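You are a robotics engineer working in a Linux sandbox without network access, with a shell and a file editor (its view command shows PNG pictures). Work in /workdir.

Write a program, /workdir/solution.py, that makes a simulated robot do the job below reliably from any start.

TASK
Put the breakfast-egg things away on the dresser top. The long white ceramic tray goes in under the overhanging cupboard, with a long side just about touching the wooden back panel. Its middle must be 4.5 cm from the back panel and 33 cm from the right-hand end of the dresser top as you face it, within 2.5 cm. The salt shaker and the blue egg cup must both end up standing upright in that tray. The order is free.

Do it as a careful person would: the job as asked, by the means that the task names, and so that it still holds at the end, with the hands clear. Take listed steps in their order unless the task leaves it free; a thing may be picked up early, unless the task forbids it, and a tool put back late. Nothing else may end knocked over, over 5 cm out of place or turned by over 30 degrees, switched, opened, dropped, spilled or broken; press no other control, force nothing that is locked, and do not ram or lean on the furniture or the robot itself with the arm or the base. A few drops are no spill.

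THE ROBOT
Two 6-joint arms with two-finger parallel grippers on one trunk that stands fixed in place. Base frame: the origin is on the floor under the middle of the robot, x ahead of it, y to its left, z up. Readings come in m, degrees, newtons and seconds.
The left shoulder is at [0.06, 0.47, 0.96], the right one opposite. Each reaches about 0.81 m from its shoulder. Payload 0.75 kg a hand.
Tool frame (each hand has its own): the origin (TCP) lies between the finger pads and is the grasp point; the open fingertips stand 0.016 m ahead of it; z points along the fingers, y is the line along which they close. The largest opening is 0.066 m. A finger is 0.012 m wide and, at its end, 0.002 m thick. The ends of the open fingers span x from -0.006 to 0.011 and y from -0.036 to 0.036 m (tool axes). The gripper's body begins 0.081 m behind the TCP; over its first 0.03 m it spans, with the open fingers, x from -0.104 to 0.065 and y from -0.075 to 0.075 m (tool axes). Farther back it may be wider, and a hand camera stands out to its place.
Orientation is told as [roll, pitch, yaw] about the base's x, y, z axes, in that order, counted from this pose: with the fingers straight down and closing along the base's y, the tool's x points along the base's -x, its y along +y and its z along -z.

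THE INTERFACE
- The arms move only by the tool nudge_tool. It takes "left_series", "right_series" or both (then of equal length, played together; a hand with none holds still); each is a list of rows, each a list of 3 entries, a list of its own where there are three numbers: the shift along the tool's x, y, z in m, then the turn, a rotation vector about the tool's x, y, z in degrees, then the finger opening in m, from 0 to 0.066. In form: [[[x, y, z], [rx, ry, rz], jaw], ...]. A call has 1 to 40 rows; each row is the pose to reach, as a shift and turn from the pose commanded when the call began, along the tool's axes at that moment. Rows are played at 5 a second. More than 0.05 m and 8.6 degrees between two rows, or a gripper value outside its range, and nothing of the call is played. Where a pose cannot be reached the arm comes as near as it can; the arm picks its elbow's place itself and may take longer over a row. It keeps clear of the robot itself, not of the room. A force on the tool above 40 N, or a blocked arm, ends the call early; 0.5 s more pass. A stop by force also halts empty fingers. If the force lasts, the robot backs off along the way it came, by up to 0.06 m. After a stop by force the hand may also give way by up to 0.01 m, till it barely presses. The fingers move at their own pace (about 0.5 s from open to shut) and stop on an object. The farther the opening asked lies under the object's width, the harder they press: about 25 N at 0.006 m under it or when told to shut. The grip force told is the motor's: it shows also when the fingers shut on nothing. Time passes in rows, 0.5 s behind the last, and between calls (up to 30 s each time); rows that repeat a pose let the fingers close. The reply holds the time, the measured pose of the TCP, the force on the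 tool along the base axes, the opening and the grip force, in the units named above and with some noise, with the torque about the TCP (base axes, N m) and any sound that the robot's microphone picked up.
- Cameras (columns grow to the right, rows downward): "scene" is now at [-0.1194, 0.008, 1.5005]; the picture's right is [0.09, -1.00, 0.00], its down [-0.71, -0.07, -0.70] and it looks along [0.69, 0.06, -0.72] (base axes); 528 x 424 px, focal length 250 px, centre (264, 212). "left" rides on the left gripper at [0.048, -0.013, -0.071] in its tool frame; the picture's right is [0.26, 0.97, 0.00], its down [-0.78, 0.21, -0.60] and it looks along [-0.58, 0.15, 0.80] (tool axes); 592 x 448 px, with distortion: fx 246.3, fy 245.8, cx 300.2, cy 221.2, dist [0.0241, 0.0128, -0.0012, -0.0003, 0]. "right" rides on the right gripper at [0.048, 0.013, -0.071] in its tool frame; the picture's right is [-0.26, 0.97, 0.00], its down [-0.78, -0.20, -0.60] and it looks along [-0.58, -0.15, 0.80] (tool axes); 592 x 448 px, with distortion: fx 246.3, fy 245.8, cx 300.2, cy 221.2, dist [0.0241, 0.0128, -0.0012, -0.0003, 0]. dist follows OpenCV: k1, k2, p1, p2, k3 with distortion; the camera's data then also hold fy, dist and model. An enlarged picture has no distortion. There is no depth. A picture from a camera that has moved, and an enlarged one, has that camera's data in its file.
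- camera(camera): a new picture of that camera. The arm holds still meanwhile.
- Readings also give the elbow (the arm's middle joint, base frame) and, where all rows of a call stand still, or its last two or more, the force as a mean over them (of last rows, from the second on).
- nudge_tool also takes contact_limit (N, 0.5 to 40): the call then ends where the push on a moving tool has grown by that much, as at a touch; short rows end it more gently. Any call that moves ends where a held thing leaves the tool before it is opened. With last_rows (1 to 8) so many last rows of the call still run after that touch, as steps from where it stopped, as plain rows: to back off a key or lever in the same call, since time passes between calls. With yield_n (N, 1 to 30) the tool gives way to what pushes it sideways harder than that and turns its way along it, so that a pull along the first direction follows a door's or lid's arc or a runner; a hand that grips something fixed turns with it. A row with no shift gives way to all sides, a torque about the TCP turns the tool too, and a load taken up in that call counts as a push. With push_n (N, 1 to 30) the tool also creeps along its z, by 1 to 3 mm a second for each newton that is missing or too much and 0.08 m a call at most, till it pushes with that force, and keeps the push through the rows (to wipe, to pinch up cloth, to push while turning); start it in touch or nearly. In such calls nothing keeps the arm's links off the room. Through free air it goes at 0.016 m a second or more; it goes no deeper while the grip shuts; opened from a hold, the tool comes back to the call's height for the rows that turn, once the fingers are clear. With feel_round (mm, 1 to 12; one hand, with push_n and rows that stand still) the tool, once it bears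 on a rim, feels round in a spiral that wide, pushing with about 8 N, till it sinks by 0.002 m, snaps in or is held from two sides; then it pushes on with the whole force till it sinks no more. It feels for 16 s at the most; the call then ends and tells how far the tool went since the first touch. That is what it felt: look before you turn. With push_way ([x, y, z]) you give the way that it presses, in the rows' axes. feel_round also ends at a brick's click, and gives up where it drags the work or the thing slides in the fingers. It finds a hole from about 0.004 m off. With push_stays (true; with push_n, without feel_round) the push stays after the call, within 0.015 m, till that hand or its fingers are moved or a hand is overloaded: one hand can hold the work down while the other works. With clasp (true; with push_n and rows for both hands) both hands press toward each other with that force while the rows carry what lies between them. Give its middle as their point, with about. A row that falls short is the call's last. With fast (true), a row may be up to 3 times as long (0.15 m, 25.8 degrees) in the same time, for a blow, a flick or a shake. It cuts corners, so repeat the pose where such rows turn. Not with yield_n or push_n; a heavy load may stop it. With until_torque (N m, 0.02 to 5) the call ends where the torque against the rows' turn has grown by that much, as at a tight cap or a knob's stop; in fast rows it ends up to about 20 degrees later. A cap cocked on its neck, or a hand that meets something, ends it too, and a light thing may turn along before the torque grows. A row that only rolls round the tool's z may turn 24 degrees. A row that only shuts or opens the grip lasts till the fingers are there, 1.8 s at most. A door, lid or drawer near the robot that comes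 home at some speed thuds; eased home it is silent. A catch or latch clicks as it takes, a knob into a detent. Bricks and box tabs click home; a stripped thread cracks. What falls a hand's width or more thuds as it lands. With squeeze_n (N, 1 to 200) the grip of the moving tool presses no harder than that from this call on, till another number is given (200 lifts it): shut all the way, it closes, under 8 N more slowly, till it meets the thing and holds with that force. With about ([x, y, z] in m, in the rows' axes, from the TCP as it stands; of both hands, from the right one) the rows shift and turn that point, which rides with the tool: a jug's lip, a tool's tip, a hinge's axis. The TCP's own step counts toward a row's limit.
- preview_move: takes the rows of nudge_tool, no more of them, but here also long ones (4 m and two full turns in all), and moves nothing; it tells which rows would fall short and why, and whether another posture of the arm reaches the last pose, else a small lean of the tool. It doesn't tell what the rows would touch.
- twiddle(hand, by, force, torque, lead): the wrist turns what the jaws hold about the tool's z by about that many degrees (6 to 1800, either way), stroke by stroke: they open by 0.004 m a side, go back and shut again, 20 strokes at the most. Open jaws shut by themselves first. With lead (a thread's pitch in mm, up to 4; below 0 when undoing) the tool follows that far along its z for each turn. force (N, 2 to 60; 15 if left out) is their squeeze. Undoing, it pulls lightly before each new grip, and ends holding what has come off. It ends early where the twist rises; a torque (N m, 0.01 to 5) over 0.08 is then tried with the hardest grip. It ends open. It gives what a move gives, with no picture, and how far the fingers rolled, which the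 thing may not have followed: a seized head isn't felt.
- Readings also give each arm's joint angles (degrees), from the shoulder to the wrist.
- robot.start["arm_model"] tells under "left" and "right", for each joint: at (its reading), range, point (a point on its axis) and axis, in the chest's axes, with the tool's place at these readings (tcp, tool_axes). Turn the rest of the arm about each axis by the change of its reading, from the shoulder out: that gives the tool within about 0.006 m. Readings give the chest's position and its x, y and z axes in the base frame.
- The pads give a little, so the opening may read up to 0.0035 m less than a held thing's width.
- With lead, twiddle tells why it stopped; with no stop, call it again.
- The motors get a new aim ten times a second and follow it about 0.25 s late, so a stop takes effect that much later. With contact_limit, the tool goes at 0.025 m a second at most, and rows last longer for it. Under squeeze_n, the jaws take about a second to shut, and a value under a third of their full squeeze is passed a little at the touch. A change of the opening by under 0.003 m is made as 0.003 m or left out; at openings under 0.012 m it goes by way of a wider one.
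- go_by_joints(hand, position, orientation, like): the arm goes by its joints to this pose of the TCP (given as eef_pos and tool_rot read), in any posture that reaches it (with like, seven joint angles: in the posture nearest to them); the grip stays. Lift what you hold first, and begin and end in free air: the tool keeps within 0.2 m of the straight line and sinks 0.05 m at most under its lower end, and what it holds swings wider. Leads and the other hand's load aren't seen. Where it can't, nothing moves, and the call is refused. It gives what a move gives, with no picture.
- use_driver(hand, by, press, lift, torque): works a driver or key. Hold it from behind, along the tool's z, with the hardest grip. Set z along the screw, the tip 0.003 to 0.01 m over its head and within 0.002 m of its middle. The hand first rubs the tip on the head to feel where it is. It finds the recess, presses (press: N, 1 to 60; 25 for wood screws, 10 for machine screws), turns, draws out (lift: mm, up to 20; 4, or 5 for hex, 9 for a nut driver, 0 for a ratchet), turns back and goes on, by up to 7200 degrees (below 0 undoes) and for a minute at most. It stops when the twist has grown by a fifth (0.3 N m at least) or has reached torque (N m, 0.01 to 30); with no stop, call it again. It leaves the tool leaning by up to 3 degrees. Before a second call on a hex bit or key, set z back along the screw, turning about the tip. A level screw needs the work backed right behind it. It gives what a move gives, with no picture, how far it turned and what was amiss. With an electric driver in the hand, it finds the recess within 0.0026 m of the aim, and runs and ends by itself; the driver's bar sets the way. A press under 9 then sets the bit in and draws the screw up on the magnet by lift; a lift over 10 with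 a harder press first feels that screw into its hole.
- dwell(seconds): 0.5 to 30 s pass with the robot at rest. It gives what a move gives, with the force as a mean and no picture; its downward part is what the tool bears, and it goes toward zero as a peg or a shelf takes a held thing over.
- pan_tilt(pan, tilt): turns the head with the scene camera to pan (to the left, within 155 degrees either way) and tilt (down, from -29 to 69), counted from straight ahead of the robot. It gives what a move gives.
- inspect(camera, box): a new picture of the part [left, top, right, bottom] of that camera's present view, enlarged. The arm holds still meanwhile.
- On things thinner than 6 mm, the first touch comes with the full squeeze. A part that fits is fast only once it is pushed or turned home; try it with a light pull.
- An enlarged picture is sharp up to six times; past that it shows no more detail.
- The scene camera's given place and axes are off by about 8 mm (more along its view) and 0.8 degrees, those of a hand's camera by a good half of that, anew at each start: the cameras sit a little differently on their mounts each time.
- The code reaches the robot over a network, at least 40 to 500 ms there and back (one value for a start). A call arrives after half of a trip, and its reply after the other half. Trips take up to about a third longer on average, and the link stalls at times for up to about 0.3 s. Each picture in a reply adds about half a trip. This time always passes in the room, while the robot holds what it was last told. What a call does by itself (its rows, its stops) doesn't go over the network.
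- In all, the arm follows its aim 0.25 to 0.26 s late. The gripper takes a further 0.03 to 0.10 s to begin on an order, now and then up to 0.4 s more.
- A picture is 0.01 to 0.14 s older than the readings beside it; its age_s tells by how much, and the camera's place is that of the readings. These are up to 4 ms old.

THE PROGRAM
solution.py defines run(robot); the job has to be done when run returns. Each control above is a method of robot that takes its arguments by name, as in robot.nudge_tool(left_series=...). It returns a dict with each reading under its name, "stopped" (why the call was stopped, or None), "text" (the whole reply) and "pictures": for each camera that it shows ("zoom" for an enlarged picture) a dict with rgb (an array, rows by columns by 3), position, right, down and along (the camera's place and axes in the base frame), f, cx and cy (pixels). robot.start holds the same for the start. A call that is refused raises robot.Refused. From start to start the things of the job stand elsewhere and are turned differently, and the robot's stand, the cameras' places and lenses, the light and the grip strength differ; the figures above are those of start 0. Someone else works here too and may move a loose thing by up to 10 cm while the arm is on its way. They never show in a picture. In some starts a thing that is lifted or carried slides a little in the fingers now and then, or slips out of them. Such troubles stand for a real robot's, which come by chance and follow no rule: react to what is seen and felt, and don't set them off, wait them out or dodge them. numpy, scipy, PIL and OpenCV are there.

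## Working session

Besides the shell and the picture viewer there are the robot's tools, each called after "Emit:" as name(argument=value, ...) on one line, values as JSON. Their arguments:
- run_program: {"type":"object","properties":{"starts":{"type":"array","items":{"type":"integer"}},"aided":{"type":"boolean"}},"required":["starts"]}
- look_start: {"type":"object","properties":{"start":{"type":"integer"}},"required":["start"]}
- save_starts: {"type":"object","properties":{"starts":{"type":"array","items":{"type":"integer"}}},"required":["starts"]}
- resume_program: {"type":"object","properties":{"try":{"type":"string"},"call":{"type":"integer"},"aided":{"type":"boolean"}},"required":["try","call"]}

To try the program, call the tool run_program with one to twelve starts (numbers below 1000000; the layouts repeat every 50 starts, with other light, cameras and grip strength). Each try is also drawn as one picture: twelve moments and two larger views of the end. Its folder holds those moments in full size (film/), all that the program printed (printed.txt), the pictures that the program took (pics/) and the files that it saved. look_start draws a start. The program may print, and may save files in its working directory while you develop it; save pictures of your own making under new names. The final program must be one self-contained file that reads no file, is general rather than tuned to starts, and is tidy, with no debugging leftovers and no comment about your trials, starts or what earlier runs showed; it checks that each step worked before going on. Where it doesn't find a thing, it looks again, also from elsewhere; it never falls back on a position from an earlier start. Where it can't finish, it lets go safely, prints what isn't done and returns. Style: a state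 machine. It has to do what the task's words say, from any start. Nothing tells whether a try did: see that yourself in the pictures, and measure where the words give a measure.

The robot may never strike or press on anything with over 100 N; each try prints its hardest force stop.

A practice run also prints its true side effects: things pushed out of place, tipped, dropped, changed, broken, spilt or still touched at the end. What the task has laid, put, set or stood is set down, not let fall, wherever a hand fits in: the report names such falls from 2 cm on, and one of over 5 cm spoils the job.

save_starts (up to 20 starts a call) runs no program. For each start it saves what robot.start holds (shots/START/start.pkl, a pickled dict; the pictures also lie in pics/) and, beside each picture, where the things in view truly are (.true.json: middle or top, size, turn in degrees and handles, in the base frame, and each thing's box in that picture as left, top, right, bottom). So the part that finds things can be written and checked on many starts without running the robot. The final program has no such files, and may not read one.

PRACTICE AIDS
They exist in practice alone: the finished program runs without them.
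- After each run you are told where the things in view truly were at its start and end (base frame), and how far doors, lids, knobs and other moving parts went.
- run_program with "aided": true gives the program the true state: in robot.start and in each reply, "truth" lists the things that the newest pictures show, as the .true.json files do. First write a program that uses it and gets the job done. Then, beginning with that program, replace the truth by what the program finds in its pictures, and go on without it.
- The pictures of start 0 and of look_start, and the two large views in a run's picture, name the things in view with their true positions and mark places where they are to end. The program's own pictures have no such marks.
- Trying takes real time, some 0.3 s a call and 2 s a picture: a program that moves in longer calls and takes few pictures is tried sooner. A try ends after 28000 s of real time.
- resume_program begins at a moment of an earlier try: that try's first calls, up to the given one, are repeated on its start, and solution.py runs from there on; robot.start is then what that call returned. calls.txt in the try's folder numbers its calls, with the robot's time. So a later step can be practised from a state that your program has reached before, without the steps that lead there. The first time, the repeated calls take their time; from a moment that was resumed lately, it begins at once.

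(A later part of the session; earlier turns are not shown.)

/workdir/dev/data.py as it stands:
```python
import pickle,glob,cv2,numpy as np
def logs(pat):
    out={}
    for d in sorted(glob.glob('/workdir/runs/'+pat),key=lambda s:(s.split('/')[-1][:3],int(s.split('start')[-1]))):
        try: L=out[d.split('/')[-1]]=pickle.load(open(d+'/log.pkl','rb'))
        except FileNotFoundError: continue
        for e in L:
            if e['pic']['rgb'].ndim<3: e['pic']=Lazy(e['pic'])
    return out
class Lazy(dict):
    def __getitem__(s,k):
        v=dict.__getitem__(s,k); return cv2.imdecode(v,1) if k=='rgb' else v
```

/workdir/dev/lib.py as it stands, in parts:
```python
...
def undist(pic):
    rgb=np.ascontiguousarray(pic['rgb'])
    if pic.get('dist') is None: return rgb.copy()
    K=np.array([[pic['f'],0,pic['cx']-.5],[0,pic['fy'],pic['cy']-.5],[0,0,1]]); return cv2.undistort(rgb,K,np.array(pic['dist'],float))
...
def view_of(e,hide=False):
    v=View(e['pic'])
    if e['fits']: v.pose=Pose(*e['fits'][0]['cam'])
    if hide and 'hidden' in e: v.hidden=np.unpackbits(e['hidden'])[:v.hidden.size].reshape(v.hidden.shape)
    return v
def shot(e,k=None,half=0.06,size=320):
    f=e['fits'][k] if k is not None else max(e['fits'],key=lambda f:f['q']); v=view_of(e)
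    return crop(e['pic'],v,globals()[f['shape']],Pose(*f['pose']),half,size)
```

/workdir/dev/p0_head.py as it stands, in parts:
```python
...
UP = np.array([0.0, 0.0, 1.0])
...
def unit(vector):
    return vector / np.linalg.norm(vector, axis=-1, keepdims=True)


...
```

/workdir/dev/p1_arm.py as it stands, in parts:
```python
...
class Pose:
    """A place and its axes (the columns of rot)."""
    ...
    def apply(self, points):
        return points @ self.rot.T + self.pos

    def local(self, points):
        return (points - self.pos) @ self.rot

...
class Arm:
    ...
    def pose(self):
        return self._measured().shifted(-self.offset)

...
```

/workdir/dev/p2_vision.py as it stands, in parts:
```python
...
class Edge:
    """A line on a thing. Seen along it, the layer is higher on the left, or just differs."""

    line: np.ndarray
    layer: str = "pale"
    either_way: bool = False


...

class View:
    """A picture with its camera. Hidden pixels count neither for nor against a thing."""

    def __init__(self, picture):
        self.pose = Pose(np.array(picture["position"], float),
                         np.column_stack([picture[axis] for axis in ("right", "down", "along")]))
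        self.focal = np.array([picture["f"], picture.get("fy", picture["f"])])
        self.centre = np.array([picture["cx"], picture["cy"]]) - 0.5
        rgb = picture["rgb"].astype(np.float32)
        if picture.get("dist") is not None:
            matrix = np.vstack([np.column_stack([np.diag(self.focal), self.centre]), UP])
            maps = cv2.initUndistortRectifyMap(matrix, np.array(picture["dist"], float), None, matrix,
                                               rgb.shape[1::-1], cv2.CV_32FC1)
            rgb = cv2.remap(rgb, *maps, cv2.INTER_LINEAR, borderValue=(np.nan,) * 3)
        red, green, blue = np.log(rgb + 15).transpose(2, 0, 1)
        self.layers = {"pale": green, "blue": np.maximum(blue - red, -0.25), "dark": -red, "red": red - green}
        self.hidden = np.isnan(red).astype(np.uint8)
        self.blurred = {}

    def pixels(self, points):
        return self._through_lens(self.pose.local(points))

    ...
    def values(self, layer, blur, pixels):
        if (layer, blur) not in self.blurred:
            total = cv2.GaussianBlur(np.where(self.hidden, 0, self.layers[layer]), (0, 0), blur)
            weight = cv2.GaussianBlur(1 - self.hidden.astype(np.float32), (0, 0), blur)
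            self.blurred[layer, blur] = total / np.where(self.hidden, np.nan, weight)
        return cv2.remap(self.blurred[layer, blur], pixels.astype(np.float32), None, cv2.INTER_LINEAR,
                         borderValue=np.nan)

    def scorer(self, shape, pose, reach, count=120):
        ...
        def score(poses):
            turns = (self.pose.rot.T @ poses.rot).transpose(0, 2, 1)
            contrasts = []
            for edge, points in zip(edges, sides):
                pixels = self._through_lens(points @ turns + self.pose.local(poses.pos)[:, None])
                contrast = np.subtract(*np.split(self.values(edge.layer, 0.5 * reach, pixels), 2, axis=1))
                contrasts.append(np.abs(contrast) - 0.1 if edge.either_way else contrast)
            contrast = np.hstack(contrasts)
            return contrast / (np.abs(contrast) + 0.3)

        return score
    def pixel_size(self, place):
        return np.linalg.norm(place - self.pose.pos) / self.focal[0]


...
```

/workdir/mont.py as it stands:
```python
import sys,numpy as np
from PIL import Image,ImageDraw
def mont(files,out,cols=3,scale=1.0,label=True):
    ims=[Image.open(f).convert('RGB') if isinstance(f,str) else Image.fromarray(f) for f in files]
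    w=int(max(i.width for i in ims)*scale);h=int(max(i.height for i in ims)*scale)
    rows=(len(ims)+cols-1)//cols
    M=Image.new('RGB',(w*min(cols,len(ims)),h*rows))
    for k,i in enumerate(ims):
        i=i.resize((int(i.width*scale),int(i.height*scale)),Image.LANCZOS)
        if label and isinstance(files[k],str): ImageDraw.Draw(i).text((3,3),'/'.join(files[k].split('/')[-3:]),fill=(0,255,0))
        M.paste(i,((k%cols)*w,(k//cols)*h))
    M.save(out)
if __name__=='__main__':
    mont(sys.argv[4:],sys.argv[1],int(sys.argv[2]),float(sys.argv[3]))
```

Emit:
run_program(starts=[1,2,5,8,11,17,13,18], aided=true)

```text
start 1: the program ran to its end; ended at 192 s after 129 calls; force stops 0; side effects: none; picture: runs/010_start1/film.png
truly, at the start (base frame, m): boiled potato dish middle [0.378, 0.188, 0.902], turned 0.0 degrees; dresser top top [0.536, 0.5, 0.89], turned -90.0 degrees; salt shaker middle [0.367, 0.036, 0.934], turned 21.0 degrees; egg cup middle [0.547, -0.055, 0.916], turned 48.0 degrees; right dresser drawer middle [0.476, 0.2, 0.774], slid to 0.0 (shut 0.0, open 0.272); wine glass middle [0.598, 0.132, 1.334], turned -77.0 degrees; wine glass middle [0.601, 0.232, 1.334], turned -103.0 degrees; wine glass middle [0.602, 0.032, 1.334], turned -81.0 degrees; wine glass middle [0.601, 0.342, 1.334], turned -104.0 degrees
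truly, at the end (base frame, m): boiled potato dish middle [0.723, 0.202, 0.902], turned 0.0 degrees; dresser top top [0.536, 0.5, 0.89], turned -90.0 degrees; salt shaker middle [0.725, 0.224, 0.939], turned 37.0 degrees; egg cup middle [0.717, 0.147, 0.921], turned 85.0 degrees; tea caddy lid middle [0.596, 0.53, 0.995], turned to -0.0 degrees (shut 0.0, open 100.0); tea caddy middle [0.599, 0.53, 0.94], turned -90.0 degrees; pasta caddy lid middle [0.596, 0.68, 1.015], turned to -0.0 degrees (shut 0.0, open 100.0); pasta caddy middle [0.599, 0.68, 0.95], turned -90.0 degrees; green coffee cup middle [0.592, 0.66, 1.292], turned -91.0 degrees; wine glass middle [0.598, 0.44, 1.334], turned -95.0 degrees; ironing board middle [0.38, -0.762, 0.439], turned -90.0 degrees
truly, parts that move: right dresser drawer slides from 0 (shut) to 272 (open) mm: 0 at the start, 0 to 0 on the way, 0 at the end; tea caddy lid turns from 0 (shut) to 100 (open) degrees: -0 at the start, -0 to -0 on the way, -0 at the end; pasta caddy lid turns from 0 (shut) to 100 (open) degrees: -0 at the start, -0 to -0 on the way, -0 at the end
The tray is in its place, with the salt shaker and the egg cup standing in it.

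start 2: the program ran to its end; ended at 141 s after 116 calls; force stops 1, the hardest at 40 N; side effects: none; picture: runs/010_start2/film.png
truly, at the start (base frame, m): boiled potato dish middle [0.513, 0.057, 0.902], turned 0.0 degrees; dresser top top [0.536, 0.4, 0.89], turned -90.0 degrees; salt shaker middle [0.357, -0.082, 0.934], turned -154.0 degrees; egg cup middle [0.572, -0.112, 0.916], turned 82.0 degrees; right dresser drawer middle [0.476, 0.1, 0.774], slid to 0.0 (shut 0.0, open 0.272); wine glass middle [0.601, 0.132, 1.334], turned -103.0 degrees; wine glass middle [0.601, 0.242, 1.334], turned -104.0 degrees; wine glass middle [0.598, 0.032, 1.334], turned -77.0 degrees; tea caddy lid middle [0.647, 0.349, 0.995], turned to -0.0 degrees (shut 0.0, open 100.0); wine glass middle [0.598, 0.34, 1.334], turned -95.0 degrees; tea caddy middle [0.65, 0.349, 0.94], turned -90.0 degrees; wine glass middle [0.602, -0.068, 1.334], turned -81.0 degrees
truly, at the end (base frame, m): boiled potato dish middle [0.723, 0.107, 0.902], turned 0.0 degrees; dresser top top [0.536, 0.4, 0.89], turned -90.0 degrees; salt shaker middle [0.72, 0.137, 0.939], turned -133.0 degrees; egg cup middle [0.721, 0.044, 0.921], turned 123.0 degrees; green coffee cup middle [0.592, 0.56, 1.292], turned -91.0 degrees; pasta caddy lid middle [0.647, 0.499, 1.015], turned to -0.0 degrees (shut 0.0, open 100.0); left dresser drawer middle [0.476, 0.7, 0.774], slid to 0.0 (shut 0.0, open 0.272); sugar caddy lid middle [0.648, 0.649, 0.995], turned to -0.0 degrees (shut 0.0, open 100.0); pasta caddy middle [0.65, 0.499, 0.95], turned -90.0 degrees; sugar caddy middle [0.65, 0.649, 0.94], turned -90.0 degrees; tea caddy lid middle [0.647, 0.349, 0.995], turned to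 -0.0 degrees (shut 0.0, open 100.0); saucer middle [0.634, 0.699, 1.274], turned -93.0 degrees; saucer middle [0.634, 0.699, 1.281], turned -93.0 degrees
truly, parts that move: right dresser drawer slides from 0 (shut) to 272 (open) mm: 0 at the start, 0 to 0 on the way, 0 at the end; tea caddy lid turns from 0 (shut) to 100 (open) degrees: -0 at the start, -0 to -0 on the way, -0 at the end; pasta caddy lid turns from 0 (shut) to 100 (open) degrees: -0 at the start, -0 to -0 on the way, -0 at the end; left dresser drawer slides from 0 (shut) to 272 (open) mm: 0 at the start, 0 to 0 on the way, 0 at the end; sugar caddy lid turns from 0 (shut) to 100 (open) degrees: -0 at the start, -0 to -0 on the way, -0 at the end
SLIDE: the left arm was stopped in row 8 (left hand): the force on the tool passed its limit at 40 N (the readings are from after the stop); the commanded pose is now the measured one
The tray is in its place, with the salt shaker and the egg cup standing in it.

start 5: the program ran to its end; ended at 278 s after 152 calls; force stops 0; side effects: none; picture: runs/010_start5/film.png
truly, at the start (base frame, m): boiled potato dish middle [0.637, 0.063, 0.902], turned 0.0 degrees; dresser top top [0.536, 0.4, 0.89], turned -90.0 degrees; salt shaker middle [0.396, -0.113, 0.934], turned 171.0 degrees; egg cup middle [0.52, 0.01, 0.916], turned -158.0 degrees; wine glass middle [0.601, 0.132, 1.334], turned -103.0 degrees; wine glass middle [0.601, 0.242, 1.334], turned -104.0 degrees; wine glass middle [0.598, 0.032, 1.334], turned -77.0 degrees; wine glass middle [0.598, 0.34, 1.334], turned -95.0 degrees; right dresser drawer middle [0.476, 0.1, 0.774], slid to 0.0 (shut 0.0, open 0.272); wine glass middle [0.602, -0.068, 1.334], turned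 -81.0 degrees
truly, at the end (base frame, m): boiled potato dish middle [0.72, 0.1, 0.902], turned 1.0 degrees; dresser top top [0.536, 0.4, 0.89], turned -90.0 degrees; salt shaker middle [0.721, 0.048, 0.939], turned 160.0 degrees; egg cup middle [0.719, 0.126, 0.921], turned -148.0 degrees; green coffee cup middle [0.592, 0.56, 1.292], turned -91.0 degrees; left dresser drawer middle [0.476, 0.7, 0.774], slid to 0.0 (shut 0.0, open 0.272); pasta caddy lid middle [0.694, 0.58, 1.015], turned to -0.0 degrees (shut 0.0, open 100.0); tea caddy lid middle [0.694, 0.43, 0.995], turned to -0.0 degrees (shut 0.0, open 100.0)
truly, parts that move: right dresser drawer slides from 0 (shut) to 272 (open) mm: 0 at the start, 0 to 0 on the way, 0 at the end; left dresser drawer slides from 0 (shut) to 272 (open) mm: 0 at the start, 0 to 0 on the way, 0 at the end; tea caddy lid turns from 0 (shut) to 100 (open) degrees: -0 at the start, -0 to -0 on the way, -0 at the end; pasta caddy lid turns from 0 (shut) to 100 (open) degrees: -0 at the start, -0 to -0 on the way, -0 at the end
APPROACH: the hand does not see the tray where it was
The tray is in its place, with the salt shaker and the egg cup standing in it.

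start 8: the program ran to its end; ended at 157 s after 134 calls; force stops 0; side effects: salt shaker tipped; picture: runs/010_start8/film.png
truly, at the start (base frame, m): boiled potato dish middle [0.586, 0.192, 0.902], turned 0.0 degrees; dresser top top [0.536, 0.45, 0.89], turned -90.0 degrees; salt shaker middle [0.397, -0.108, 0.934], turned 120.0 degrees; egg cup middle [0.55, -0.033, 0.916], turned 24.0 degrees; right dresser drawer middle [0.476, 0.15, 0.774], slid to 0.0 (shut 0.0, open 0.272); wine glass middle [0.601, 0.183, 1.334], turned -103.0 degrees; wine glass middle [0.601, 0.292, 1.334], turned -104.0 degrees; wine glass middle [0.598, 0.082, 1.334], turned -77.0 degrees; wine glass middle [0.598, 0.39, 1.334], turned -95.0 degrees; wine glass middle [0.602, -0.018, 1.334], turned -81.0 degrees; tea caddy lid middle [0.647, 0.519, 0.995], turned to -0.0 degrees (shut 0.0, open 100.0); tea caddy middle [0.65, 0.519, 0.94], turned -90.0 degrees
truly, at the end (base frame, m): boiled potato dish middle [0.59, 0.196, 0.902], turned -2.0 degrees; dresser top top [0.536, 0.45, 0.89], turned -90.0 degrees; salt shaker middle [0.524, 0.237, 0.922], turned -146.0 degrees; egg cup middle [0.585, 0.134, 0.921], turned 24.0 degrees; tea caddy lid middle [0.647, 0.519, 0.995], turned to -0.0 degrees (shut 0.0, open 100.0); green coffee cup middle [0.591, 0.61, 1.292], turned -91.0 degrees; pasta caddy lid middle [0.647, 0.669, 1.015], turned to -0.0 degrees (shut 0.0, open 100.0); tea caddy middle [0.65, 0.519, 0.94], turned -90.0 degrees; left dresser drawer middle [0.476, 0.75, 0.774], slid to 0.0 (shut 0.0, open 0.272); pasta caddy middle [0.65, 0.669, 0.95], turned -90.0 degrees
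truly, parts that move: right dresser drawer slides from 0 (shut) to 272 (open) mm: 0 at the start, 0 to 0 on the way, 0 at the end; tea caddy lid turns from 0 (shut) to 100 (open) degrees: -0 at the start, -0 to -0 on the way, -0 at the end; pasta caddy lid turns from 0 (shut) to 100 (open) degrees: -0 at the start, -0 to -0 on the way, -0 at the end; left dresser drawer slides from 0 (shut) to 272 (open) mm: 0 at the start, 0 to 0 on the way, 0 at the end
CHOOSE: no safe move was found
CHOOSE: no safe move was found
CHOOSE: no safe move was found
CHOOSE: no safe move was found
CHOOSE: no safe move was found
Not done: the salt shaker does not stand in the tray.
Not done: the tray is not in its place.

start 11: the program ran to its end; ended at 197 s after 118 calls; force stops 0; side effects: none; picture: runs/010_start11/film.png
truly, at the start (base frame, m): boiled potato dish middle [0.395, 0.189, 0.902], turned 0.0 degrees; dresser top top [0.536, 0.4, 0.89], turned -90.0 degrees; salt shaker middle [0.437, -0.012, 0.934], turned -60.0 degrees; egg cup middle [0.425, -0.131, 0.916], turned 61.0 degrees; wine glass middle [0.601, 0.133, 1.334], turned -103.0 degrees; wine glass middle [0.601, 0.242, 1.334], turned -104.0 degrees; wine glass middle [0.598, 0.032, 1.334], turned -77.0 degrees; right dresser drawer middle [0.476, 0.1, 0.774], slid to 0.0 (shut 0.0, open 0.272); wine glass middle [0.598, 0.34, 1.334], turned -95.0 degrees; tea caddy lid middle [0.592, 0.43, 0.995], turned to -0.0 degrees (shut 0.0, open 100.0); wine glass middle [0.602, -0.068, 1.334], turned -81.0 degrees; tea caddy middle [0.595, 0.43, 0.94], turned -90.0 degrees
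truly, at the end (base frame, m): boiled potato dish middle [0.723, 0.105, 0.902], turned 0.0 degrees; dresser top top [0.536, 0.4, 0.89], turned -90.0 degrees; salt shaker middle [0.726, 0.131, 0.939], turned -44.0 degrees; egg cup middle [0.72, 0.047, 0.921], turned 48.0 degrees; pasta caddy lid middle [0.592, 0.58, 1.015], turned to -0.0 degrees (shut 0.0, open 100.0); tea caddy lid middle [0.592, 0.43, 0.995], turned to -0.0 degrees (shut 0.0, open 100.0); pasta caddy middle [0.595, 0.58, 0.95], turned -90.0 degrees; tea caddy middle [0.595, 0.43, 0.94], turned -90.0 degrees; green coffee cup middle [0.591, 0.56, 1.292], turned -91.0 degrees; sugar caddy lid middle [0.592, 0.73, 0.995], turned to -0.0 degrees (shut 0.0, open 100.0); left dresser drawer middle [0.476, 0.7, 0.774], slid to 0.0 (shut 0.0, open 0.272); sugar caddy middle [0.595, 0.73, 0.94], turned -90.0 degrees
truly, parts that move: right dresser drawer slides from 0 (shut) to 272 (open) mm: 0 at the start, 0 to 0 on the way, 0 at the end; tea caddy lid turns from 0 (shut) to 100 (open) degrees: -0 at the start, -0 to -0 on the way, -0 at the end; pasta caddy lid turns from 0 (shut) to 100 (open) degrees: -0 at the start, -0 to -0 on the way, -0 at the end; sugar caddy lid turns from 0 (shut) to 100 (open) degrees: -0 at the start, -0 to -0 on the way, -0 at the end; left dresser drawer slides from 0 (shut) to 272 (open) mm: 0 at the start, 0 to 0 on the way, 0 at the end
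The tray is in its place, with the salt shaker and the egg cup standing in it.

start 17: the program ran to its end; ended at 227 s after 126 calls; force stops 0; side effects: none; picture: runs/010_start17/film.png
truly, at the start (base frame, m): boiled potato dish middle [0.36, 0.062, 0.902], turned 0.0 degrees; dresser top top [0.536, 0.4, 0.89], turned -90.0 degrees; salt shaker middle [0.39, -0.154, 0.934], turned -171.0 degrees; egg cup middle [0.541, -0.094, 0.916], turned -13.0 degrees; right dresser drawer middle [0.476, 0.1, 0.774], slid to 0.0 (shut 0.0, open 0.272); wine glass middle [0.601, 0.132, 1.334], turned -103.0 degrees; wine glass middle [0.602, -0.068, 1.334], turned -81.0 degrees; wine glass middle [0.598, 0.032, 1.334], turned -77.0 degrees; wine glass middle [0.601, 0.242, 1.334], turned -104.0 degrees
truly, at the end (base frame, m): boiled potato dish middle [0.723, 0.109, 0.902], turned 1.0 degrees; dresser top top [0.536, 0.4, 0.89], turned -90.0 degrees; salt shaker middle [0.721, 0.053, 0.939], turned -172.0 degrees; egg cup middle [0.717, 0.136, 0.921], turned -4.0 degrees; pasta caddy lid middle [0.647, 0.526, 1.015], turned to -0.0 degrees (shut 0.0, open 100.0); green coffee cup middle [0.592, 0.56, 1.292], turned -91.0 degrees; left dresser drawer middle [0.476, 0.7, 0.774], slid to 0.0 (shut 0.0, open 0.272); pasta caddy middle [0.65, 0.526, 0.95], turned -90.0 degrees; sugar caddy lid middle [0.648, 0.676, 0.995], turned to -0.0 degrees (shut 0.0, open 100.0); tea caddy lid middle [0.647, 0.376, 0.995], turned to -0.0 degrees (shut 0.0, open 100.0); sugar caddy middle [0.65, 0.676, 0.94], turned -90.0 degrees; tea caddy middle [0.65, 0.376, 0.94], turned -90.0 degrees; saucer middle [0.634, 0.699, 1.274], turned -93.0 degrees
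truly, parts that move: right dresser drawer slides from 0 (shut) to 272 (open) mm: 0 at the start, 0 to 0 on the way, 0 at the end; pasta caddy lid turns from 0 (shut) to 100 (open) degrees: -0 at the start, -0 to -0 on the way, -0 at the end; left dresser drawer slides from 0 (shut) to 272 (open) mm: 0 at the start, 0 to 0 on the way, 0 at the end; tea caddy lid turns from 0 (shut) to 100 (open) degrees: -0 at the start, -0 to -0 on the way, -0 at the end; sugar caddy lid turns from 0 (shut) to 100 (open) degrees: -0 at the start, -0 to -0 on the way, -0 at the end
The tray is in its place, with the salt shaker and the egg cup standing in it.

start 13: the program ran to its end; ended at 181 s after 120 calls; force stops 0; side effects: none; picture: runs/010_start13/film.png
truly, at the start (base frame, m): boiled potato dish middle [0.394, 0.165, 0.902], turned 0.0 degrees; dresser top top [0.536, 0.4, 0.89], turned -90.0 degrees; salt shaker middle [0.405, -0.148, 0.934], turned 25.0 degrees; egg cup middle [0.525, -0.062, 0.916], turned -3.0 degrees; wine glass middle [0.601, 0.242, 1.334], turned -104.0 degrees; wine glass middle [0.601, 0.133, 1.334], turned -103.0 degrees; wine glass middle [0.598, 0.34, 1.334], turned -95.0 degrees; wine glass middle [0.602, -0.068, 1.334], turned -81.0 degrees; wine glass middle [0.598, 0.032, 1.334], turned -77.0 degrees; right dresser drawer middle [0.476, 0.1, 0.774], slid to 0.0 (shut 0.0, open 0.272); tea caddy lid middle [0.647, 0.405, 0.995], turned to -0.0 degrees (shut 0.0, open 100.0)
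truly, at the end (base frame, m): boiled potato dish middle [0.722, 0.103, 0.902], turned 0.0 degrees; dresser top top [0.536, 0.4, 0.89], turned -90.0 degrees; salt shaker middle [0.719, 0.053, 0.939], turned 9.0 degrees; egg cup middle [0.724, 0.128, 0.921], turned 22.0 degrees; pasta caddy lid middle [0.647, 0.555, 1.015], turned to -0.0 degrees (shut 0.0, open 100.0); green coffee cup middle [0.591, 0.56, 1.292], turned -91.0 degrees; tea caddy lid middle [0.647, 0.405, 0.995], turned to -0.0 degrees (shut 0.0, open 100.0); left dresser drawer middle [0.476, 0.7, 0.774], slid to 0.0 (shut 0.0, open 0.272); pasta caddy middle [0.65, 0.555, 0.95], turned -90.0 degrees; tea caddy middle [0.65, 0.405, 0.94], turned -90.0 degrees; sugar caddy lid middle [0.647, 0.705, 0.995], turned to -0.0 degrees (shut 0.0, open 100.0)
truly, parts that move: right dresser drawer slides from 0 (shut) to 272 (open) mm: 0 at the start, 0 to 0 on the way, 0 at the end; tea caddy lid turns from 0 (shut) to 100 (open) degrees: -0 at the start, -0 to -0 on the way, -0 at the end; pasta caddy lid turns from 0 (shut) to 100 (open) degrees: -0 at the start, -0 to -0 on the way, -0 at the end; left dresser drawer slides from 0 (shut) to 272 (open) mm: 0 at the start, 0 to 0 on the way, 0 at the end; sugar caddy lid turns from 0 (shut) to 100 (open) degrees: -0 at the start, -0 to -0 on the way, -0 at the end
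The tray is in its place, with the salt shaker and the egg cup standing in it.

start 18: the program ran to its end; ended at 270 s after 173 calls; force stops 0; side effects: none; picture: runs/010_start18/film.png
truly, at the start (base frame, m): boiled potato dish middle [0.45, 0.189, 0.902], turned 0.0 degrees; dresser top top [0.536, 0.4, 0.89], turned -90.0 degrees; salt shaker middle [0.455, -0.04, 0.934], turned -106.0 degrees; egg cup middle [0.377, -0.152, 0.916], turned 161.0 degrees; right dresser drawer middle [0.476, 0.1, 0.774], slid to 0.0 (shut 0.0, open 0.272); tea caddy lid middle [0.581, 0.43, 0.995], turned to -0.0 degrees (shut 0.0, open 100.0); wine glass middle [0.601, 0.133, 1.334], turned -103.0 degrees; wine glass middle [0.601, 0.242, 1.334], turned -104.0 degrees; wine glass middle [0.602, -0.068, 1.334], turned -81.0 degrees; wine glass middle [0.598, 0.032, 1.334], turned -77.0 degrees; tea caddy middle [0.584, 0.43, 0.94], turned -90.0 degrees; wine glass middle [0.598, 0.34, 1.334], turned -95.0 degrees
truly, at the end (base frame, m): boiled potato dish middle [0.722, 0.102, 0.902], turned 1.0 degrees; dresser top top [0.536, 0.4, 0.89], turned -90.0 degrees; salt shaker middle [0.719, 0.123, 0.939], turned -97.0 degrees; egg cup middle [0.715, 0.043, 0.921], turned 173.0 degrees; pasta caddy lid middle [0.581, 0.58, 1.015], turned to -0.0 degrees (shut 0.0, open 100.0); tea caddy lid middle [0.581, 0.43, 0.995], turned to -0.0 degrees (shut 0.0, open 100.0); pasta caddy middle [0.584, 0.58, 0.95], turned -90.0 degrees; tea caddy middle [0.584, 0.43, 0.94], turned -90.0 degrees; sugar caddy lid middle [0.581, 0.73, 0.995], turned to -0.0 degrees (shut 0.0, open 100.0); green coffee cup middle [0.591, 0.56, 1.292], turned -91.0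 degrees; left dresser drawer middle [0.476, 0.7, 0.774], slid to 0.0 (shut 0.0, open 0.272); sugar caddy middle [0.584, 0.73, 0.94], turned -90.0 degrees
truly, parts that move: right dresser drawer slides from 0 (shut) to 272 (open) mm: 0 at the start, 0 to 0 on the way, 0 at the end; tea caddy lid turns from 0 (shut) to 100 (open) degrees: -0 at the start, -0 to -0 on the way, -0 at the end; pasta caddy lid turns from 0 (shut) to 100 (open) degrees: -0 at the start, -0 to -0 on the way, -0 at the end; sugar caddy lid turns from 0 (shut) to 100 (open) degrees: -0 at the start, -0 to -0 on the way, -0 at the end; left dresser drawer slides from 0 (shut) to 272 (open) mm: 0 at the start, 0 to 0 on the way, 0 at the end
APPROACH: the hand does not see the egg cup where it was
APPROACH: the hand does not see the tray where it was
The tray is in its place, with the salt shaker and the egg cup standing in it.
```

```bash
cd /workdir; awk '/PLAN salt/{f=1} f' runs/010_start8/dev.txt | grep -v moved_things | head -62 | cut -c1-135
```

```text
  62.7   PLAN salt shaker/l p42 az-75>-41 n5 [580.4 221.0 895.0] c1.7 cpu1
  62.7 APPROACH
  69.3   move l [368.4 -23.0 1015.0] err [0.0 -1.9 -0.9] off [14.0 -1.6 -0.9] bend72 F [2.8, -3.0, 6.9]
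  69.3   #32 align shaker q0.52 s1.00 at [384.6 -102.6 890.0] d [-5.3 0.9 -0.0] tilt6 yaw-74.2
  71.7   move l [379.3 -64.0 976.8] err [-0.2 0.1 -2.2] off [13.4 1.7 -1.2] bend65 F [-10.9, 16.4, 0.1]
  71.7   #33 align shaker q0.57 s1.00 at [388.4 -101.7 888.9] d [-1.5 1.8 -1.1] tilt7 yaw-75.3
  73.0   move l [379.3 -64.0 976.8] err [-0.6 0.1 -1.2] off [18.3 3.7 -2.7] bend65 F [-13.2, 14.9, -2.6]
  73.0   #34 align shaker q0.55 s1.00 at [383.3 -104.7 891.1] d [-6.6 -1.2 1.1] tilt7 yaw-75.8
  75.8   move l [389.9 -103.5 940.0] err [0.1 0.7 -0.2] off [18.2 2.7 -2.0] bend54 F [-12.8, 17.9, 0.0]
  75.8   #35 align shaker q0.36 s0.99 at [387.5 -100.8 891.8] d [-2.3 2.7 1.8] tilt7 yaw-76.2
  77.1   move l [389.9 -103.5 940.0] err [0.0 -0.3 0.7] off [21.3 7.0 -0.5] bend55 F [12.9, -20.3, -4.3]
  77.1   #36 align shaker q0.35 s1.00 at [383.3 -107.3 890.3] d [-6.6 -3.8 0.3] tilt7 yaw-77.7
  77.1 GRIP
  80.1   #37 in_hand q0.26 gap38.0 tcp in item [1.4 1.8 49.4] swing -2.4
  80.1 CARRY
  83.0   move l [391.9 -104.4 975.4] err [0.7 1.2 -3.0] off [20.5 5.4 -0.6] bend50 F [-1.2, 1.7, -9.8]
  83.0   #38 in_hand q0.26 gap37.7 tcp in item [4.9 3.7 47.7] swing -4.5
  86.4   move l [400.7 -36.6 975.4] err [-1.3 -0.3 -2.3] off [20.5 5.4 -0.6] bend69 F [15.6, -16.5, -2.9]
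  86.4   #40 in_hand q0.27 gap37.7 tcp in item [2.4 2.5 49.3] swing -1.2
  90.0   move l [409.5 31.2 975.4] err [0.3 0.3 -0.3] off [20.5 5.4 -0.6] bend83 F [14.4, -14.5, -3.1]
  90.0   #42 in_hand q0.47 gap37.7 tcp in item [0.3 -1.1 50.3] swing 1.5
  93.5   move l [418.4 99.0 975.4] err [0.4 0.3 0.8] off [20.5 5.4 -0.6] bend95 F [14.0, -10.6, -1.7]
  93.5   #44 in_hand q0.34 gap37.7 tcp in item [2.7 -0.7 49.1] swing 0.7
  97.0   move l [473.1 139.8 975.4] err [0.5 -0.3 0.9] off [20.5 5.4 -0.6] bend90 F [-13.7, 7.3, -1.6]
  97.0   #46 in_hand q0.31 gap37.7 tcp in item [6.5 1.1 62.0] swing -20.7
 101.8   move l [475.6 135.9 988.2] err [0.4 0.5 -0.3] off [20.5 5.4 -0.6] bend69 F [-16.6, 11.7, -4.9]
 104.2   move l [530.7 177.0 988.2] err [-0.0 -0.3 0.4] off [20.5 5.4 -0.6] bend61 F [-19.2, 8.8, -6.2]
 104.2   #49 in_hand q0.40 gap37.7 tcp in item [4.7 -1.3 57.2] swing -46.8
 112.1   move l [527.8 176.5 983.4] err [-47.6 29.9 -38.4] off [20.5 5.4 -0.6] bend6 F [16.7, -11.2, -2.4]
 112.1   #50 align tray q0.77 s0.35 at [563.1 195.2 887.6] d [-17.1 0.2 -2.4] tilt3 yaw3.0
 115.2   move l [583.0 217.3 983.4] err [-56.9 29.7 -13.6] off [2.0 5.7 -3.6] bend2 F [11.2, -6.3, -3.6]
 115.2   #52 in_hand q0.40 gap37.7 tcp in item [4.9 -2.8 57.9] swing 0.5
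 115.2   #52 align tray q0.57 s0.19 at [577.3 196.4 889.1] d [-2.9 1.4 -0.9] tilt2 yaw2.9
 115.2   #52 align tray q0.60 s0.19 at [582.5 195.2 882.9] d [2.3 0.2 -7.1] tilt2 yaw3.3
 128.6   move l [583.0 217.3 983.4] err [-60.6 29.9 -22.6] off [2.0 5.7 -3.6] bend3 F [-7.9, 2.7, -0.1]
 128.6 SET_DOWN
 132.1   move l [583.0 217.3 949.4] err [-49.8 26.1 -14.5] off [2.0 5.7 -3.6] bend4 F [9.6, -6.7, 8.0]
 132.1 RELEASE
 136.1   move l [552.4 225.4 1015.0] err [-40.9 21.0 -9.1] off [2.0 5.7 -3.6] bend7 F [1.4, -0.3, -5.2]
 140.4   move l [260.0 520.0 1080.0] err [-0.0 0.6 1.0] off [2.0 5.7 -3.6] bend107 F [8.9, 1.8, 6.1]
 140.4 SURVEY
 140.4   #54 locate tray q0.67 s1.00 at [583.8 197.9 890.0] d [3.6 2.9 0.0] tilt0 yaw-2.1
 140.4   #56 resting_fit shaker q0.08 s1.00 at [582.2 220.0 894.8] d [-2.5 -3.9 -0.2] tilt1 yaw-42.4
 140.4   #57 locate shaker q0.07 s1.00 at [582.3 219.9 894.7] d [-2.4 -3.9 -0.3] tilt1 yaw-42.4
 140.4   #59 locate shaker q0.22 s1.00 at [657.2 574.7 890.8] d [-1.6 -3.1 0.0] tilt3 yaw-0.0
 140.4   #60 locate shaker q0.20 s1.00 at [514.9 260.6 889.9] d [2.4 1.7 -0.1] tilt1 yaw0.0
 140.4   #61 locate shaker q0.25 s1.00 at [625.5 550.5 889.7] d [-0.2 -2.5 -0.2] tilt1 yaw0.0
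 140.4   #62 locate shaker q0.66 s1.00 at [505.3 275.4 892.8] d [-0.3 -0.2 1.3] tilt67 yaw-66.7
 140.4   #64 resting_fit cup q0.23 s1.00 at [580.2 136.4 894.6] d [0.3 -0.2 -0.4] tilt2 yaw-1.9
 140.4   = tray [-177.2 367.9 12.5] tilt0 yaw-1.5 err [-2.2 -0.6 0.5] trueyaw -2.0
 140.4   = salt shaker [-229.3 414.4 19.6] tilt67 yaw-47.8 err [11.7 4.9 -12.4] trueyaw -146.0
 140.4   = egg cup [-180.0 306.5 31.0] tilt0 yaw0.6 err [-0.0 0.0 0.0] trueyaw 24.0
 140.4 CHOOSE
 140.4 SETBACK no safe move was found
 140.4 RECOVER
 140.4 SURVEY
 140.4   #65 locate tray q0.68 s1.00 at [583.7 198.1 890.0] d [-0.1 0.3 0.0] tilt0 yaw-2.8
 140.4   #67 resting_fit shaker q0.65 s1.00 at [506.9 275.2 891.9] d [1.6 -0.2 -0.9] tilt66 yaw-51.0
 140.4   #68 locate shaker q0.66 s1.00 at [505.6 275.1 892.8] d [0.3 -0.3 0.0] tilt67 yaw-46.5
 140.4   #70 resting_fit cup q0.22 s1.00 at [580.4 136.3 894.5] d [0.9 -0.6 -0.5] tilt2 yaw-0.7
 140.4   = tray [-177.4 368.1 12.5] tilt0 yaw-2.2 err [-2.4 -0.4 0.5] trueyaw -2.0
 140.4   = salt shaker [-229.2 414.0 19.9] tilt67 yaw-48.2 err [11.8 4.5 -12.1] trueyaw -146.0
```

```bash
cd /workdir; cat > dev/t.py <<'E'
exec(open('/workdir/dev/lib.py').read())
L=logs('010_start8')['010_start8']
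ims=[shot(L[i],half=0.08) for i in (32,35,36,37,38,42,44,46,49,52,62,64)]
mont(ims,'/tmp/a.png',cols=4,scale=1)
E
python dev/t.py
```

```text
(no output)
```

View /tmp/a.png

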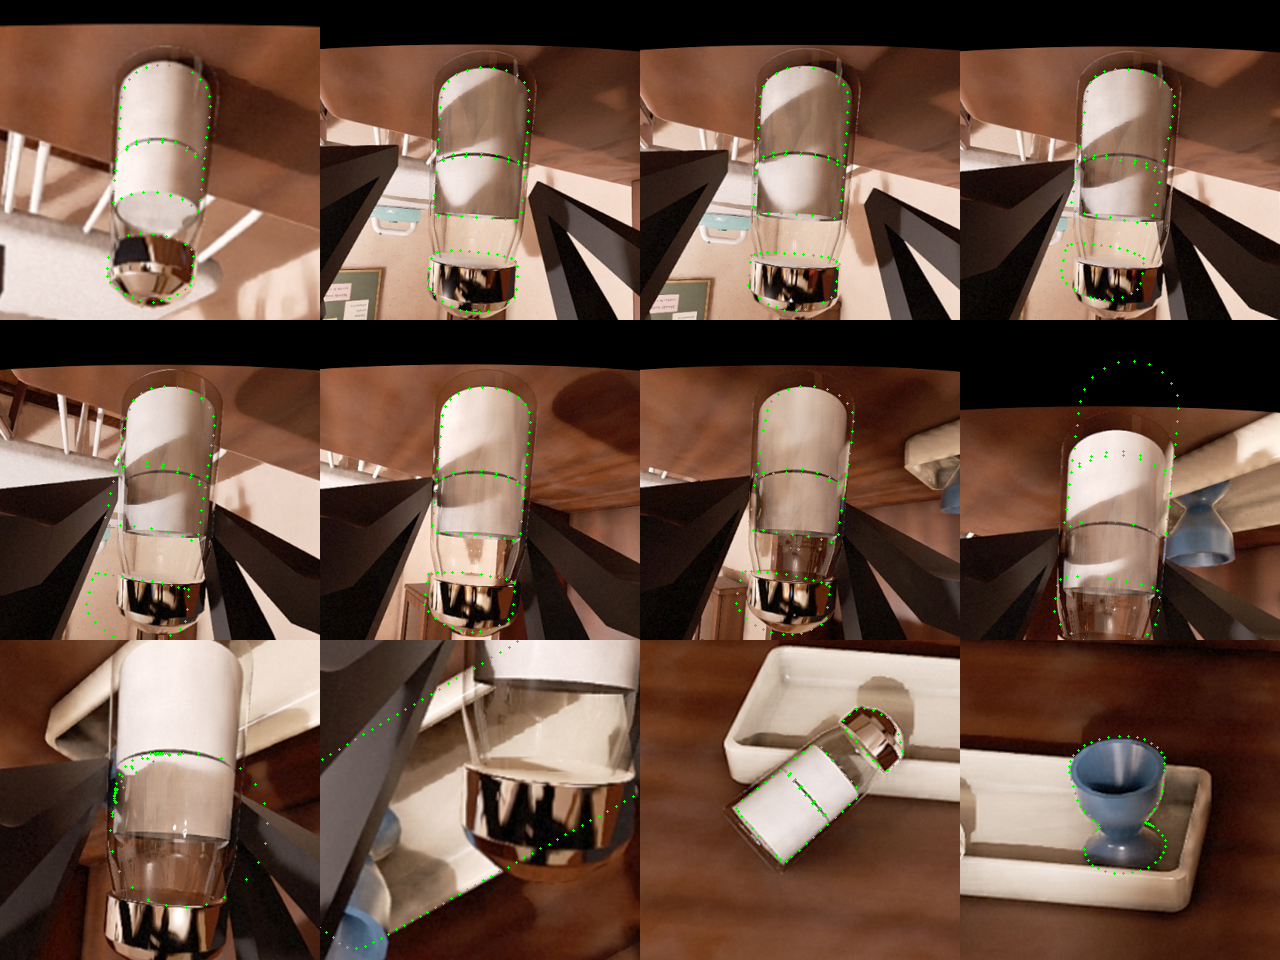

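```bash
cd /workdir; cp -r dev /tmp/dev_bak1; python - <<'E'
def sub(f,a,b):
    s=open(f).read(); assert s.count(a)==1,(f,a,s.count(a)); open(f,'w').write(s.replace(a,b))
f='/workdir/dev/p2_vision.py'
sub(f,'''    """A line on a thing. Seen along it, the layer is higher on the left, or just differs."""

    line: np.ndarray
    layer: str = "pale"
    either_way: bool = False
''','''    """A line on a thing. Seen along it, the layer is higher on the left.

    An edge of the layer "lines" only has to run along a line in the picture, however faint.
    """

    line: np.ndarray
    layer: str = "pale"
''')
sub(f,'''class View:''','''EPS=3.0; PRE=0.8
def line_field(grey):
    """On each crest of the gradient, its direction as a doubled angle, so that its sign drops out."""
    smooth = cv2.GaussianBlur(grey, (0, 0), PRE)
    dx, dy = cv2.Sobel(smooth, -1, 1, 0), cv2.Sobel(smooth, -1, 0, 1)
    crests = cv2.Canny((8 * dx).astype(np.int16), (8 * dy).astype(np.int16), 40, 40, L2gradient=True) > 0
    return np.dstack([dx**2 - dy**2, 2 * dx * dy]) * (crests / (dx**2 + dy**2 + (8 * EPS)**2))[..., None].astype(np.float32)


class View:''')
sub(f,'''        rgb = picture["rgb"].astype(np.float32)
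''','''        rgb = picture["rgb"].astype(np.float32)
        self.hidden = np.zeros(rgb.shape[:2], np.uint8)
''')
sub(f,'''            rgb = cv2.remap(rgb, *maps, cv2.INTER_LINEAR, borderValue=(np.nan,) * 3)
        red, green, blue = np.log(rgb + 15).transpose(2, 0, 1)
        self.layers = {"pale": green, "blue": np.maximum(blue - red, -0.25), "dark": -red, "red": red - green}
        self.hidden = np.isnan(red).astype(np.uint8)
''','''            rgb = cv2.remap(rgb, *maps, cv2.INTER_CUBIC, borderMode=cv2.BORDER_REPLICATE).clip(0, 255)
            self.hidden = cv2.remap(self.hidden, *maps, cv2.INTER_NEAREST, borderValue=1)
        red, green, _ = np.log(rgb + 15).transpose(2, 0, 1)
        self.layers = {"pale": green, "dark": -red, "red": red - green,
                       "blue": (rgb[..., 2] - rgb[..., 0]) / 60, "lines": line_field(rgb[..., 2])}
''')
sub(f,'''            total = cv2.GaussianBlur(np.where(self.hidden, 0, self.layers[layer]), (0, 0), blur)
            weight = cv2.GaussianBlur(1 - self.hidden.astype(np.float32), (0, 0), blur)
            self.blurred[layer, blur] = total / np.where(self.hidden, np.nan, weight)
        return cv2.remap(self.blurred[layer, blur], pixels.astype(np.float32), None, cv2.INTER_LINEAR,
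                         borderValue=np.nan)
''','''            shown = 1 - self.hidden.astype(np.float32)
            total = cv2.GaussianBlur((self.layers[layer].T * shown.T).T, (0, 0), blur)
            weight = np.where(self.hidden, np.nan, cv2.GaussianBlur(shown, (0, 0), blur))
            self.blurred[layer, blur] = np.ascontiguousarray((total.T / weight.T).T)
        return cv2.remap(self.blurred[layer, blur], pixels.astype(np.float32), None, cv2.INTER_LINEAR,
                         borderValue=(np.nan, np.nan))

    def match(self, layer, reach, left, right):
        """How well, from -1 to 1, the picture shows an edge between these pixels."""
        if layer == "lines":
            along, across = np.moveaxis(self.values(layer, 0.6 * reach, (left + right) / 2), -1, 0)
            x, y = np.moveaxis(unit(left - right), -1, 0)
            return np.tanh(1.5 * reach * (along * (x**2 - y**2) + across * 2 * x * y))
        contrast = self.values(layer, 0.5 * reach, left) - self.values(layer, 0.5 * reach, right)
        return contrast / (np.abs(contrast) + 0.3)
''')
sub(f,'''            contrasts = []
''','''            matches = []
''')
sub(f,'''                contrast = np.subtract(*np.split(self.values(edge.layer, 0.5 * reach, pixels), 2, axis=1))
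                contrasts.append(np.abs(contrast) - 0.1 if edge.either_way else contrast)
            contrast = np.hstack(contrasts)
            return contrast / (np.abs(contrast) + 0.3)
''','''                matches.append(self.match(edge.layer, reach, *np.split(pixels, 2, axis=1)))
            return np.hstack(matches)
''')
E
cat > dev/t.py <<'E'
exec(open('/workdir/dev/lib.py').read())
LG=logs('010*'); L=LG['010_start8']
def fld(e,half=0.065,size=400):
    f=e['fits'][0]; v=view_of(e); p=Pose(*f['guess']); c=v.pixels(p.apply(np.array([0,0,.04]))); w=half/v.pixel_size(p.pos); s=size/2/w
    M=np.array([[s,0,size/2-s*c[0]],[0,s,size/2-s*c[1]]]); F=v.layers['lines']
    hsv=np.dstack([np.arctan2(F[...,1],F[...,0])%(2*np.pi)*90/np.pi,np.full(F.shape[:2],160),255*np.hypot(F[...,0],F[...,1])]).astype(np.uint8)
    return [cv2.warpAffine(im,M,(size,size),flags=fl) for im,fl in((undist(e['pic']),cv2.INTER_CUBIC),(cv2.cvtColor(hsv,cv2.COLOR_HSV2RGB),cv2.INTER_NEAREST))]
def last(L,sh): return [e for e in L if e['fits'] and e['fits'][0]['shape']==sh and e['tag']=='survey' and len(e['fits'])==1][-1]
es=[L[35],L[49],last(LG['010_start1'],'shaker_shape'),last(LG['010_start18'],'shaker_shape'),last(LG['010_start5'],'cup_shape'),L[64]]
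mont([im for e in es for im in fld(e)],'/tmp/a.png',cols=4,scale=1)
E
python dev/t.py
```

```text
(no output)
```

View /tmp/a.png

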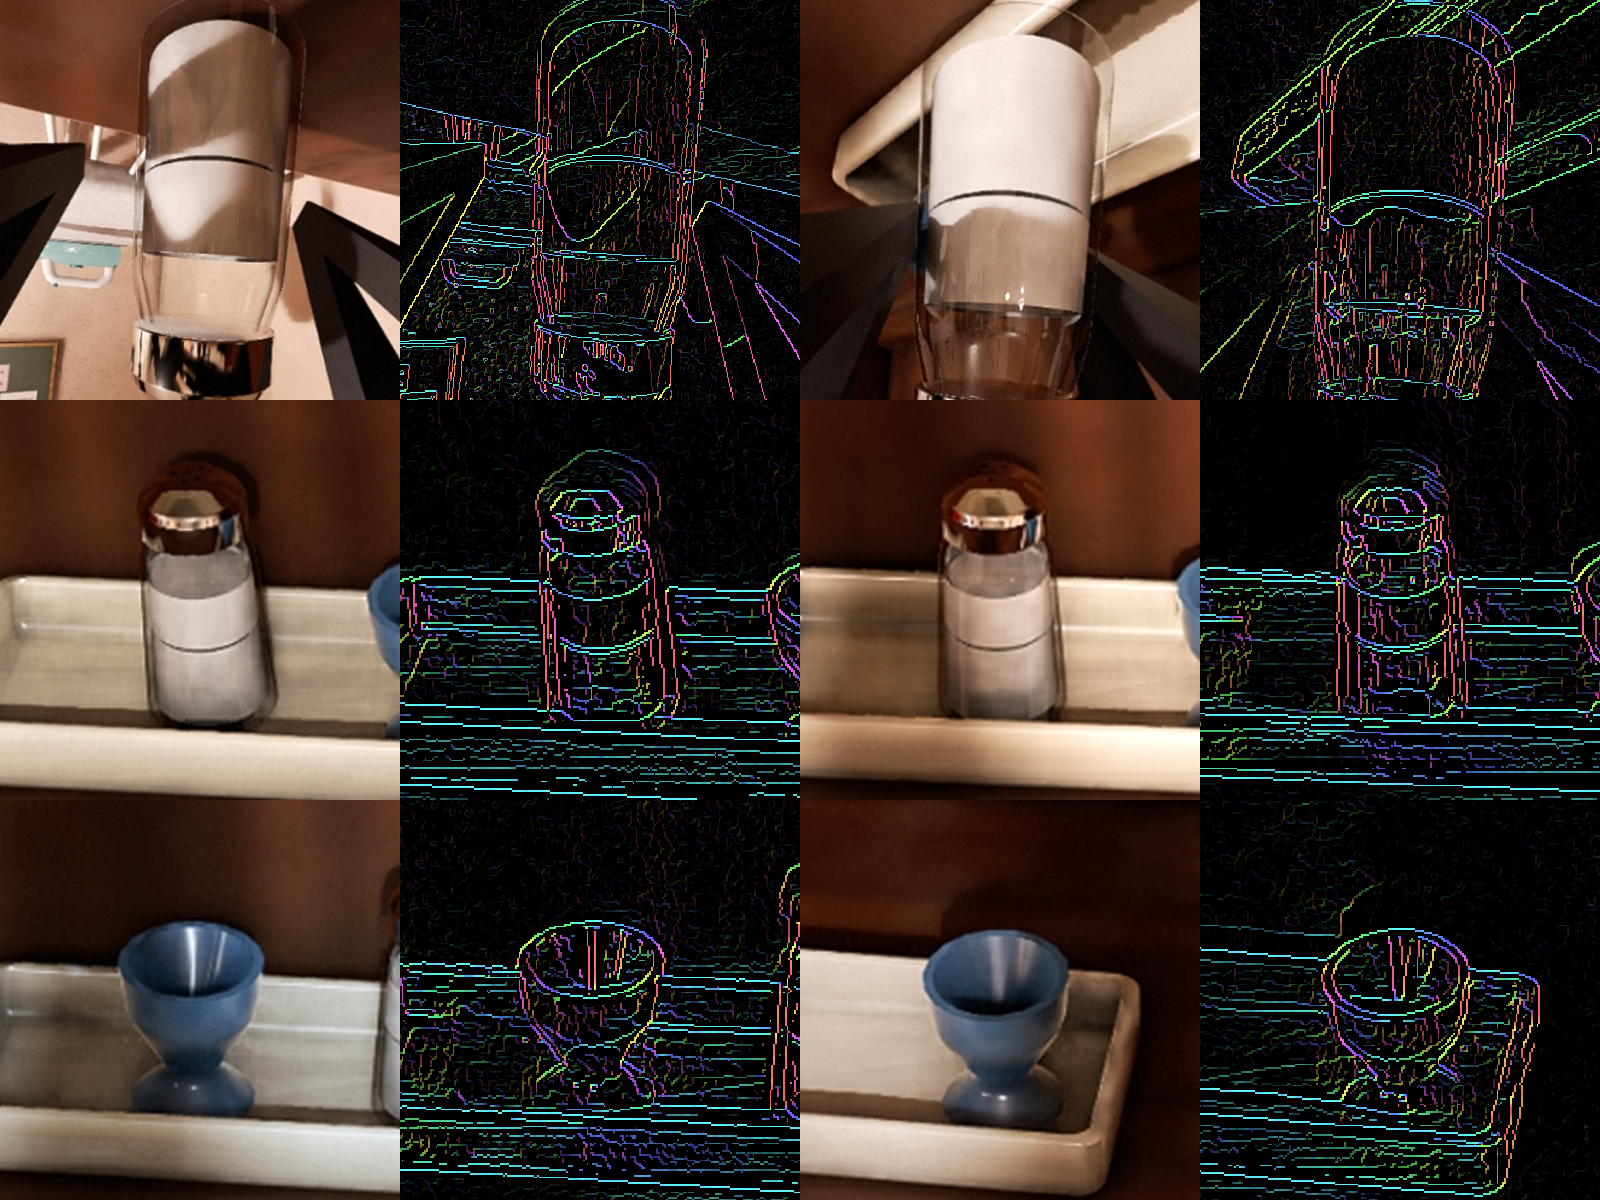

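```bash
cd /workdir; cat > dev/t.py <<'E'
exec(open('/workdir/dev/lib.py').read())
LG={**logs('009*'),**logs('010*')}
def resp(v,p,pts,normals):
    a=v.pixels(p.apply(pts+1e-4*normals)); b=v.pixels(p.apply(pts-1e-4*normals)); return a,b
def maps(v,p,zs,rs):
    eye=p.local(v.pose.pos); az=np.arctan2(eye[1],eye[0]); d=np.hypot(*eye[:2])
    R,Z=np.meshgrid(rs,zs); side=[]
    def m(P,T):
        a=v.pixels(p.apply(P)); t=v.pixels(p.apply(P+1e-4*T))-a; n=unit(t[...,::-1]*[1,-1])
        return v.match('lines',1.2,a+n,a-n)
    for s in(1,-1):
        an=az+s*np.arccos(R/d); P=np.stack([R*np.cos(an),R*np.sin(an),Z],-1); side.append(m(P,UP))
    arcs=[];far=[]
    for o,lst in((0,arcs),(np.pi,far)):
      for da in np.linspace(-1.1,1.1,15):
        an=az+da+o; P=np.stack([R*np.cos(an),R*np.sin(an),Z],-1); lst.append(m(P,np.array([-np.sin(an),np.cos(an),0])))
    return np.nanmean(side,0),np.nanmean(arcs,0),np.nanmean(far,0)
import warnings; warnings.simplefilter('ignore')
zs=np.arange(0.092,-0.004,-0.00025); rs=np.arange(0.004,0.028,0.00025); ims=[]
for sh in('shaker_shape','cup_shape'):
  for cams in(('scene',),('left','right')):
    M=[]
    for k,L in LG.items():
        for e in L:
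            fs=[f for f in e['fits'] if f['shape']==sh and f['q']>0.56 and f['shown']>.8]
            if fs and e['cam'] in cams and (e['cam']!='scene' or e['pic']['f']>1100):
                f=max(fs,key=lambda f:f['q']); M.append(maps(view_of(e,True),Pose(*f['pose']),zs,rs))
    print(sh,cams,len(M)); M=np.nan_to_num(np.nanmean(M,0))
    for a in M:
        im=cv2.resize(cv2.applyColorMap((np.clip(a,0,.85)*300).astype(np.uint8),cv2.COLORMAP_INFERNO)[...,::-1],None,fx=1.4,fy=2,interpolation=cv2.INTER_LINEAR).copy()
        for z in range(0,91,10): cv2.putText(im,str(z),(0,int((92-z)*8)+4),0,.35,(0,255,0)); cv2.line(im,(16,(92-z)*8),(24,(92-z)*8),(0,255,0))
        for r in (10,15,20,25): cv2.line(im,(int((r-4)*5.6),0),(int((r-4)*5.6),10),(0,255,0))
        ims.append(im)
    pk=lambda a,x:[(round(1000*x[i],1),round(float(a[i]),2)) for i in range(1,len(a)-1) if a[i]>=max(a[max(0,i-3):i+4]) and a[i]>.35]
    if sh=='shaker_shape':
        for z in(0.008,0.03,0.05,0.06,0.065,0.074): print('  side z',z,[(float(a),b) for a,b in pk(M[0][np.abs(zs-z)<.002].mean(0),rs)])
        print('  arcs r17',[(float(a),b) for a,b in pk(M[1][:,np.abs(rs-.017)<.0006].mean(1),zs)])
mont(ims,'/tmp/a.png',cols=12)
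E
python dev/t.py
```

```text
shaker_shape ('scene',) 25
  side z 0.008 [(17.8, 0.59)]
  side z 0.03 [(17.0, 0.68)]
  side z 0.05 [(16.5, 0.57)]
  side z 0.06 []
  side z 0.065 []
  side z 0.074 [(7.3, 0.38), (16.3, 0.5)]
  arcs r17 [(69.7, 0.47), (53.5, 0.52), (35.0, 0.47), (3.7, 0.65)]
shaker_shape ('left', 'right') 55
  side z 0.008 [(18.0, 0.53), (20.3, 0.38)]
  side z 0.03 [(17.3, 0.45)]
  side z 0.05 [(16.5, 0.35)]
  side z 0.06 []
  side z 0.065 []
  side z 0.074 [(16.3, 0.36)]
  arcs r17 [(53.5, 0.35), (34.5, 0.47), (4.0, 0.38)]
cup_shape ('scene',) 25
cup_shape ('left', 'right') 18
```

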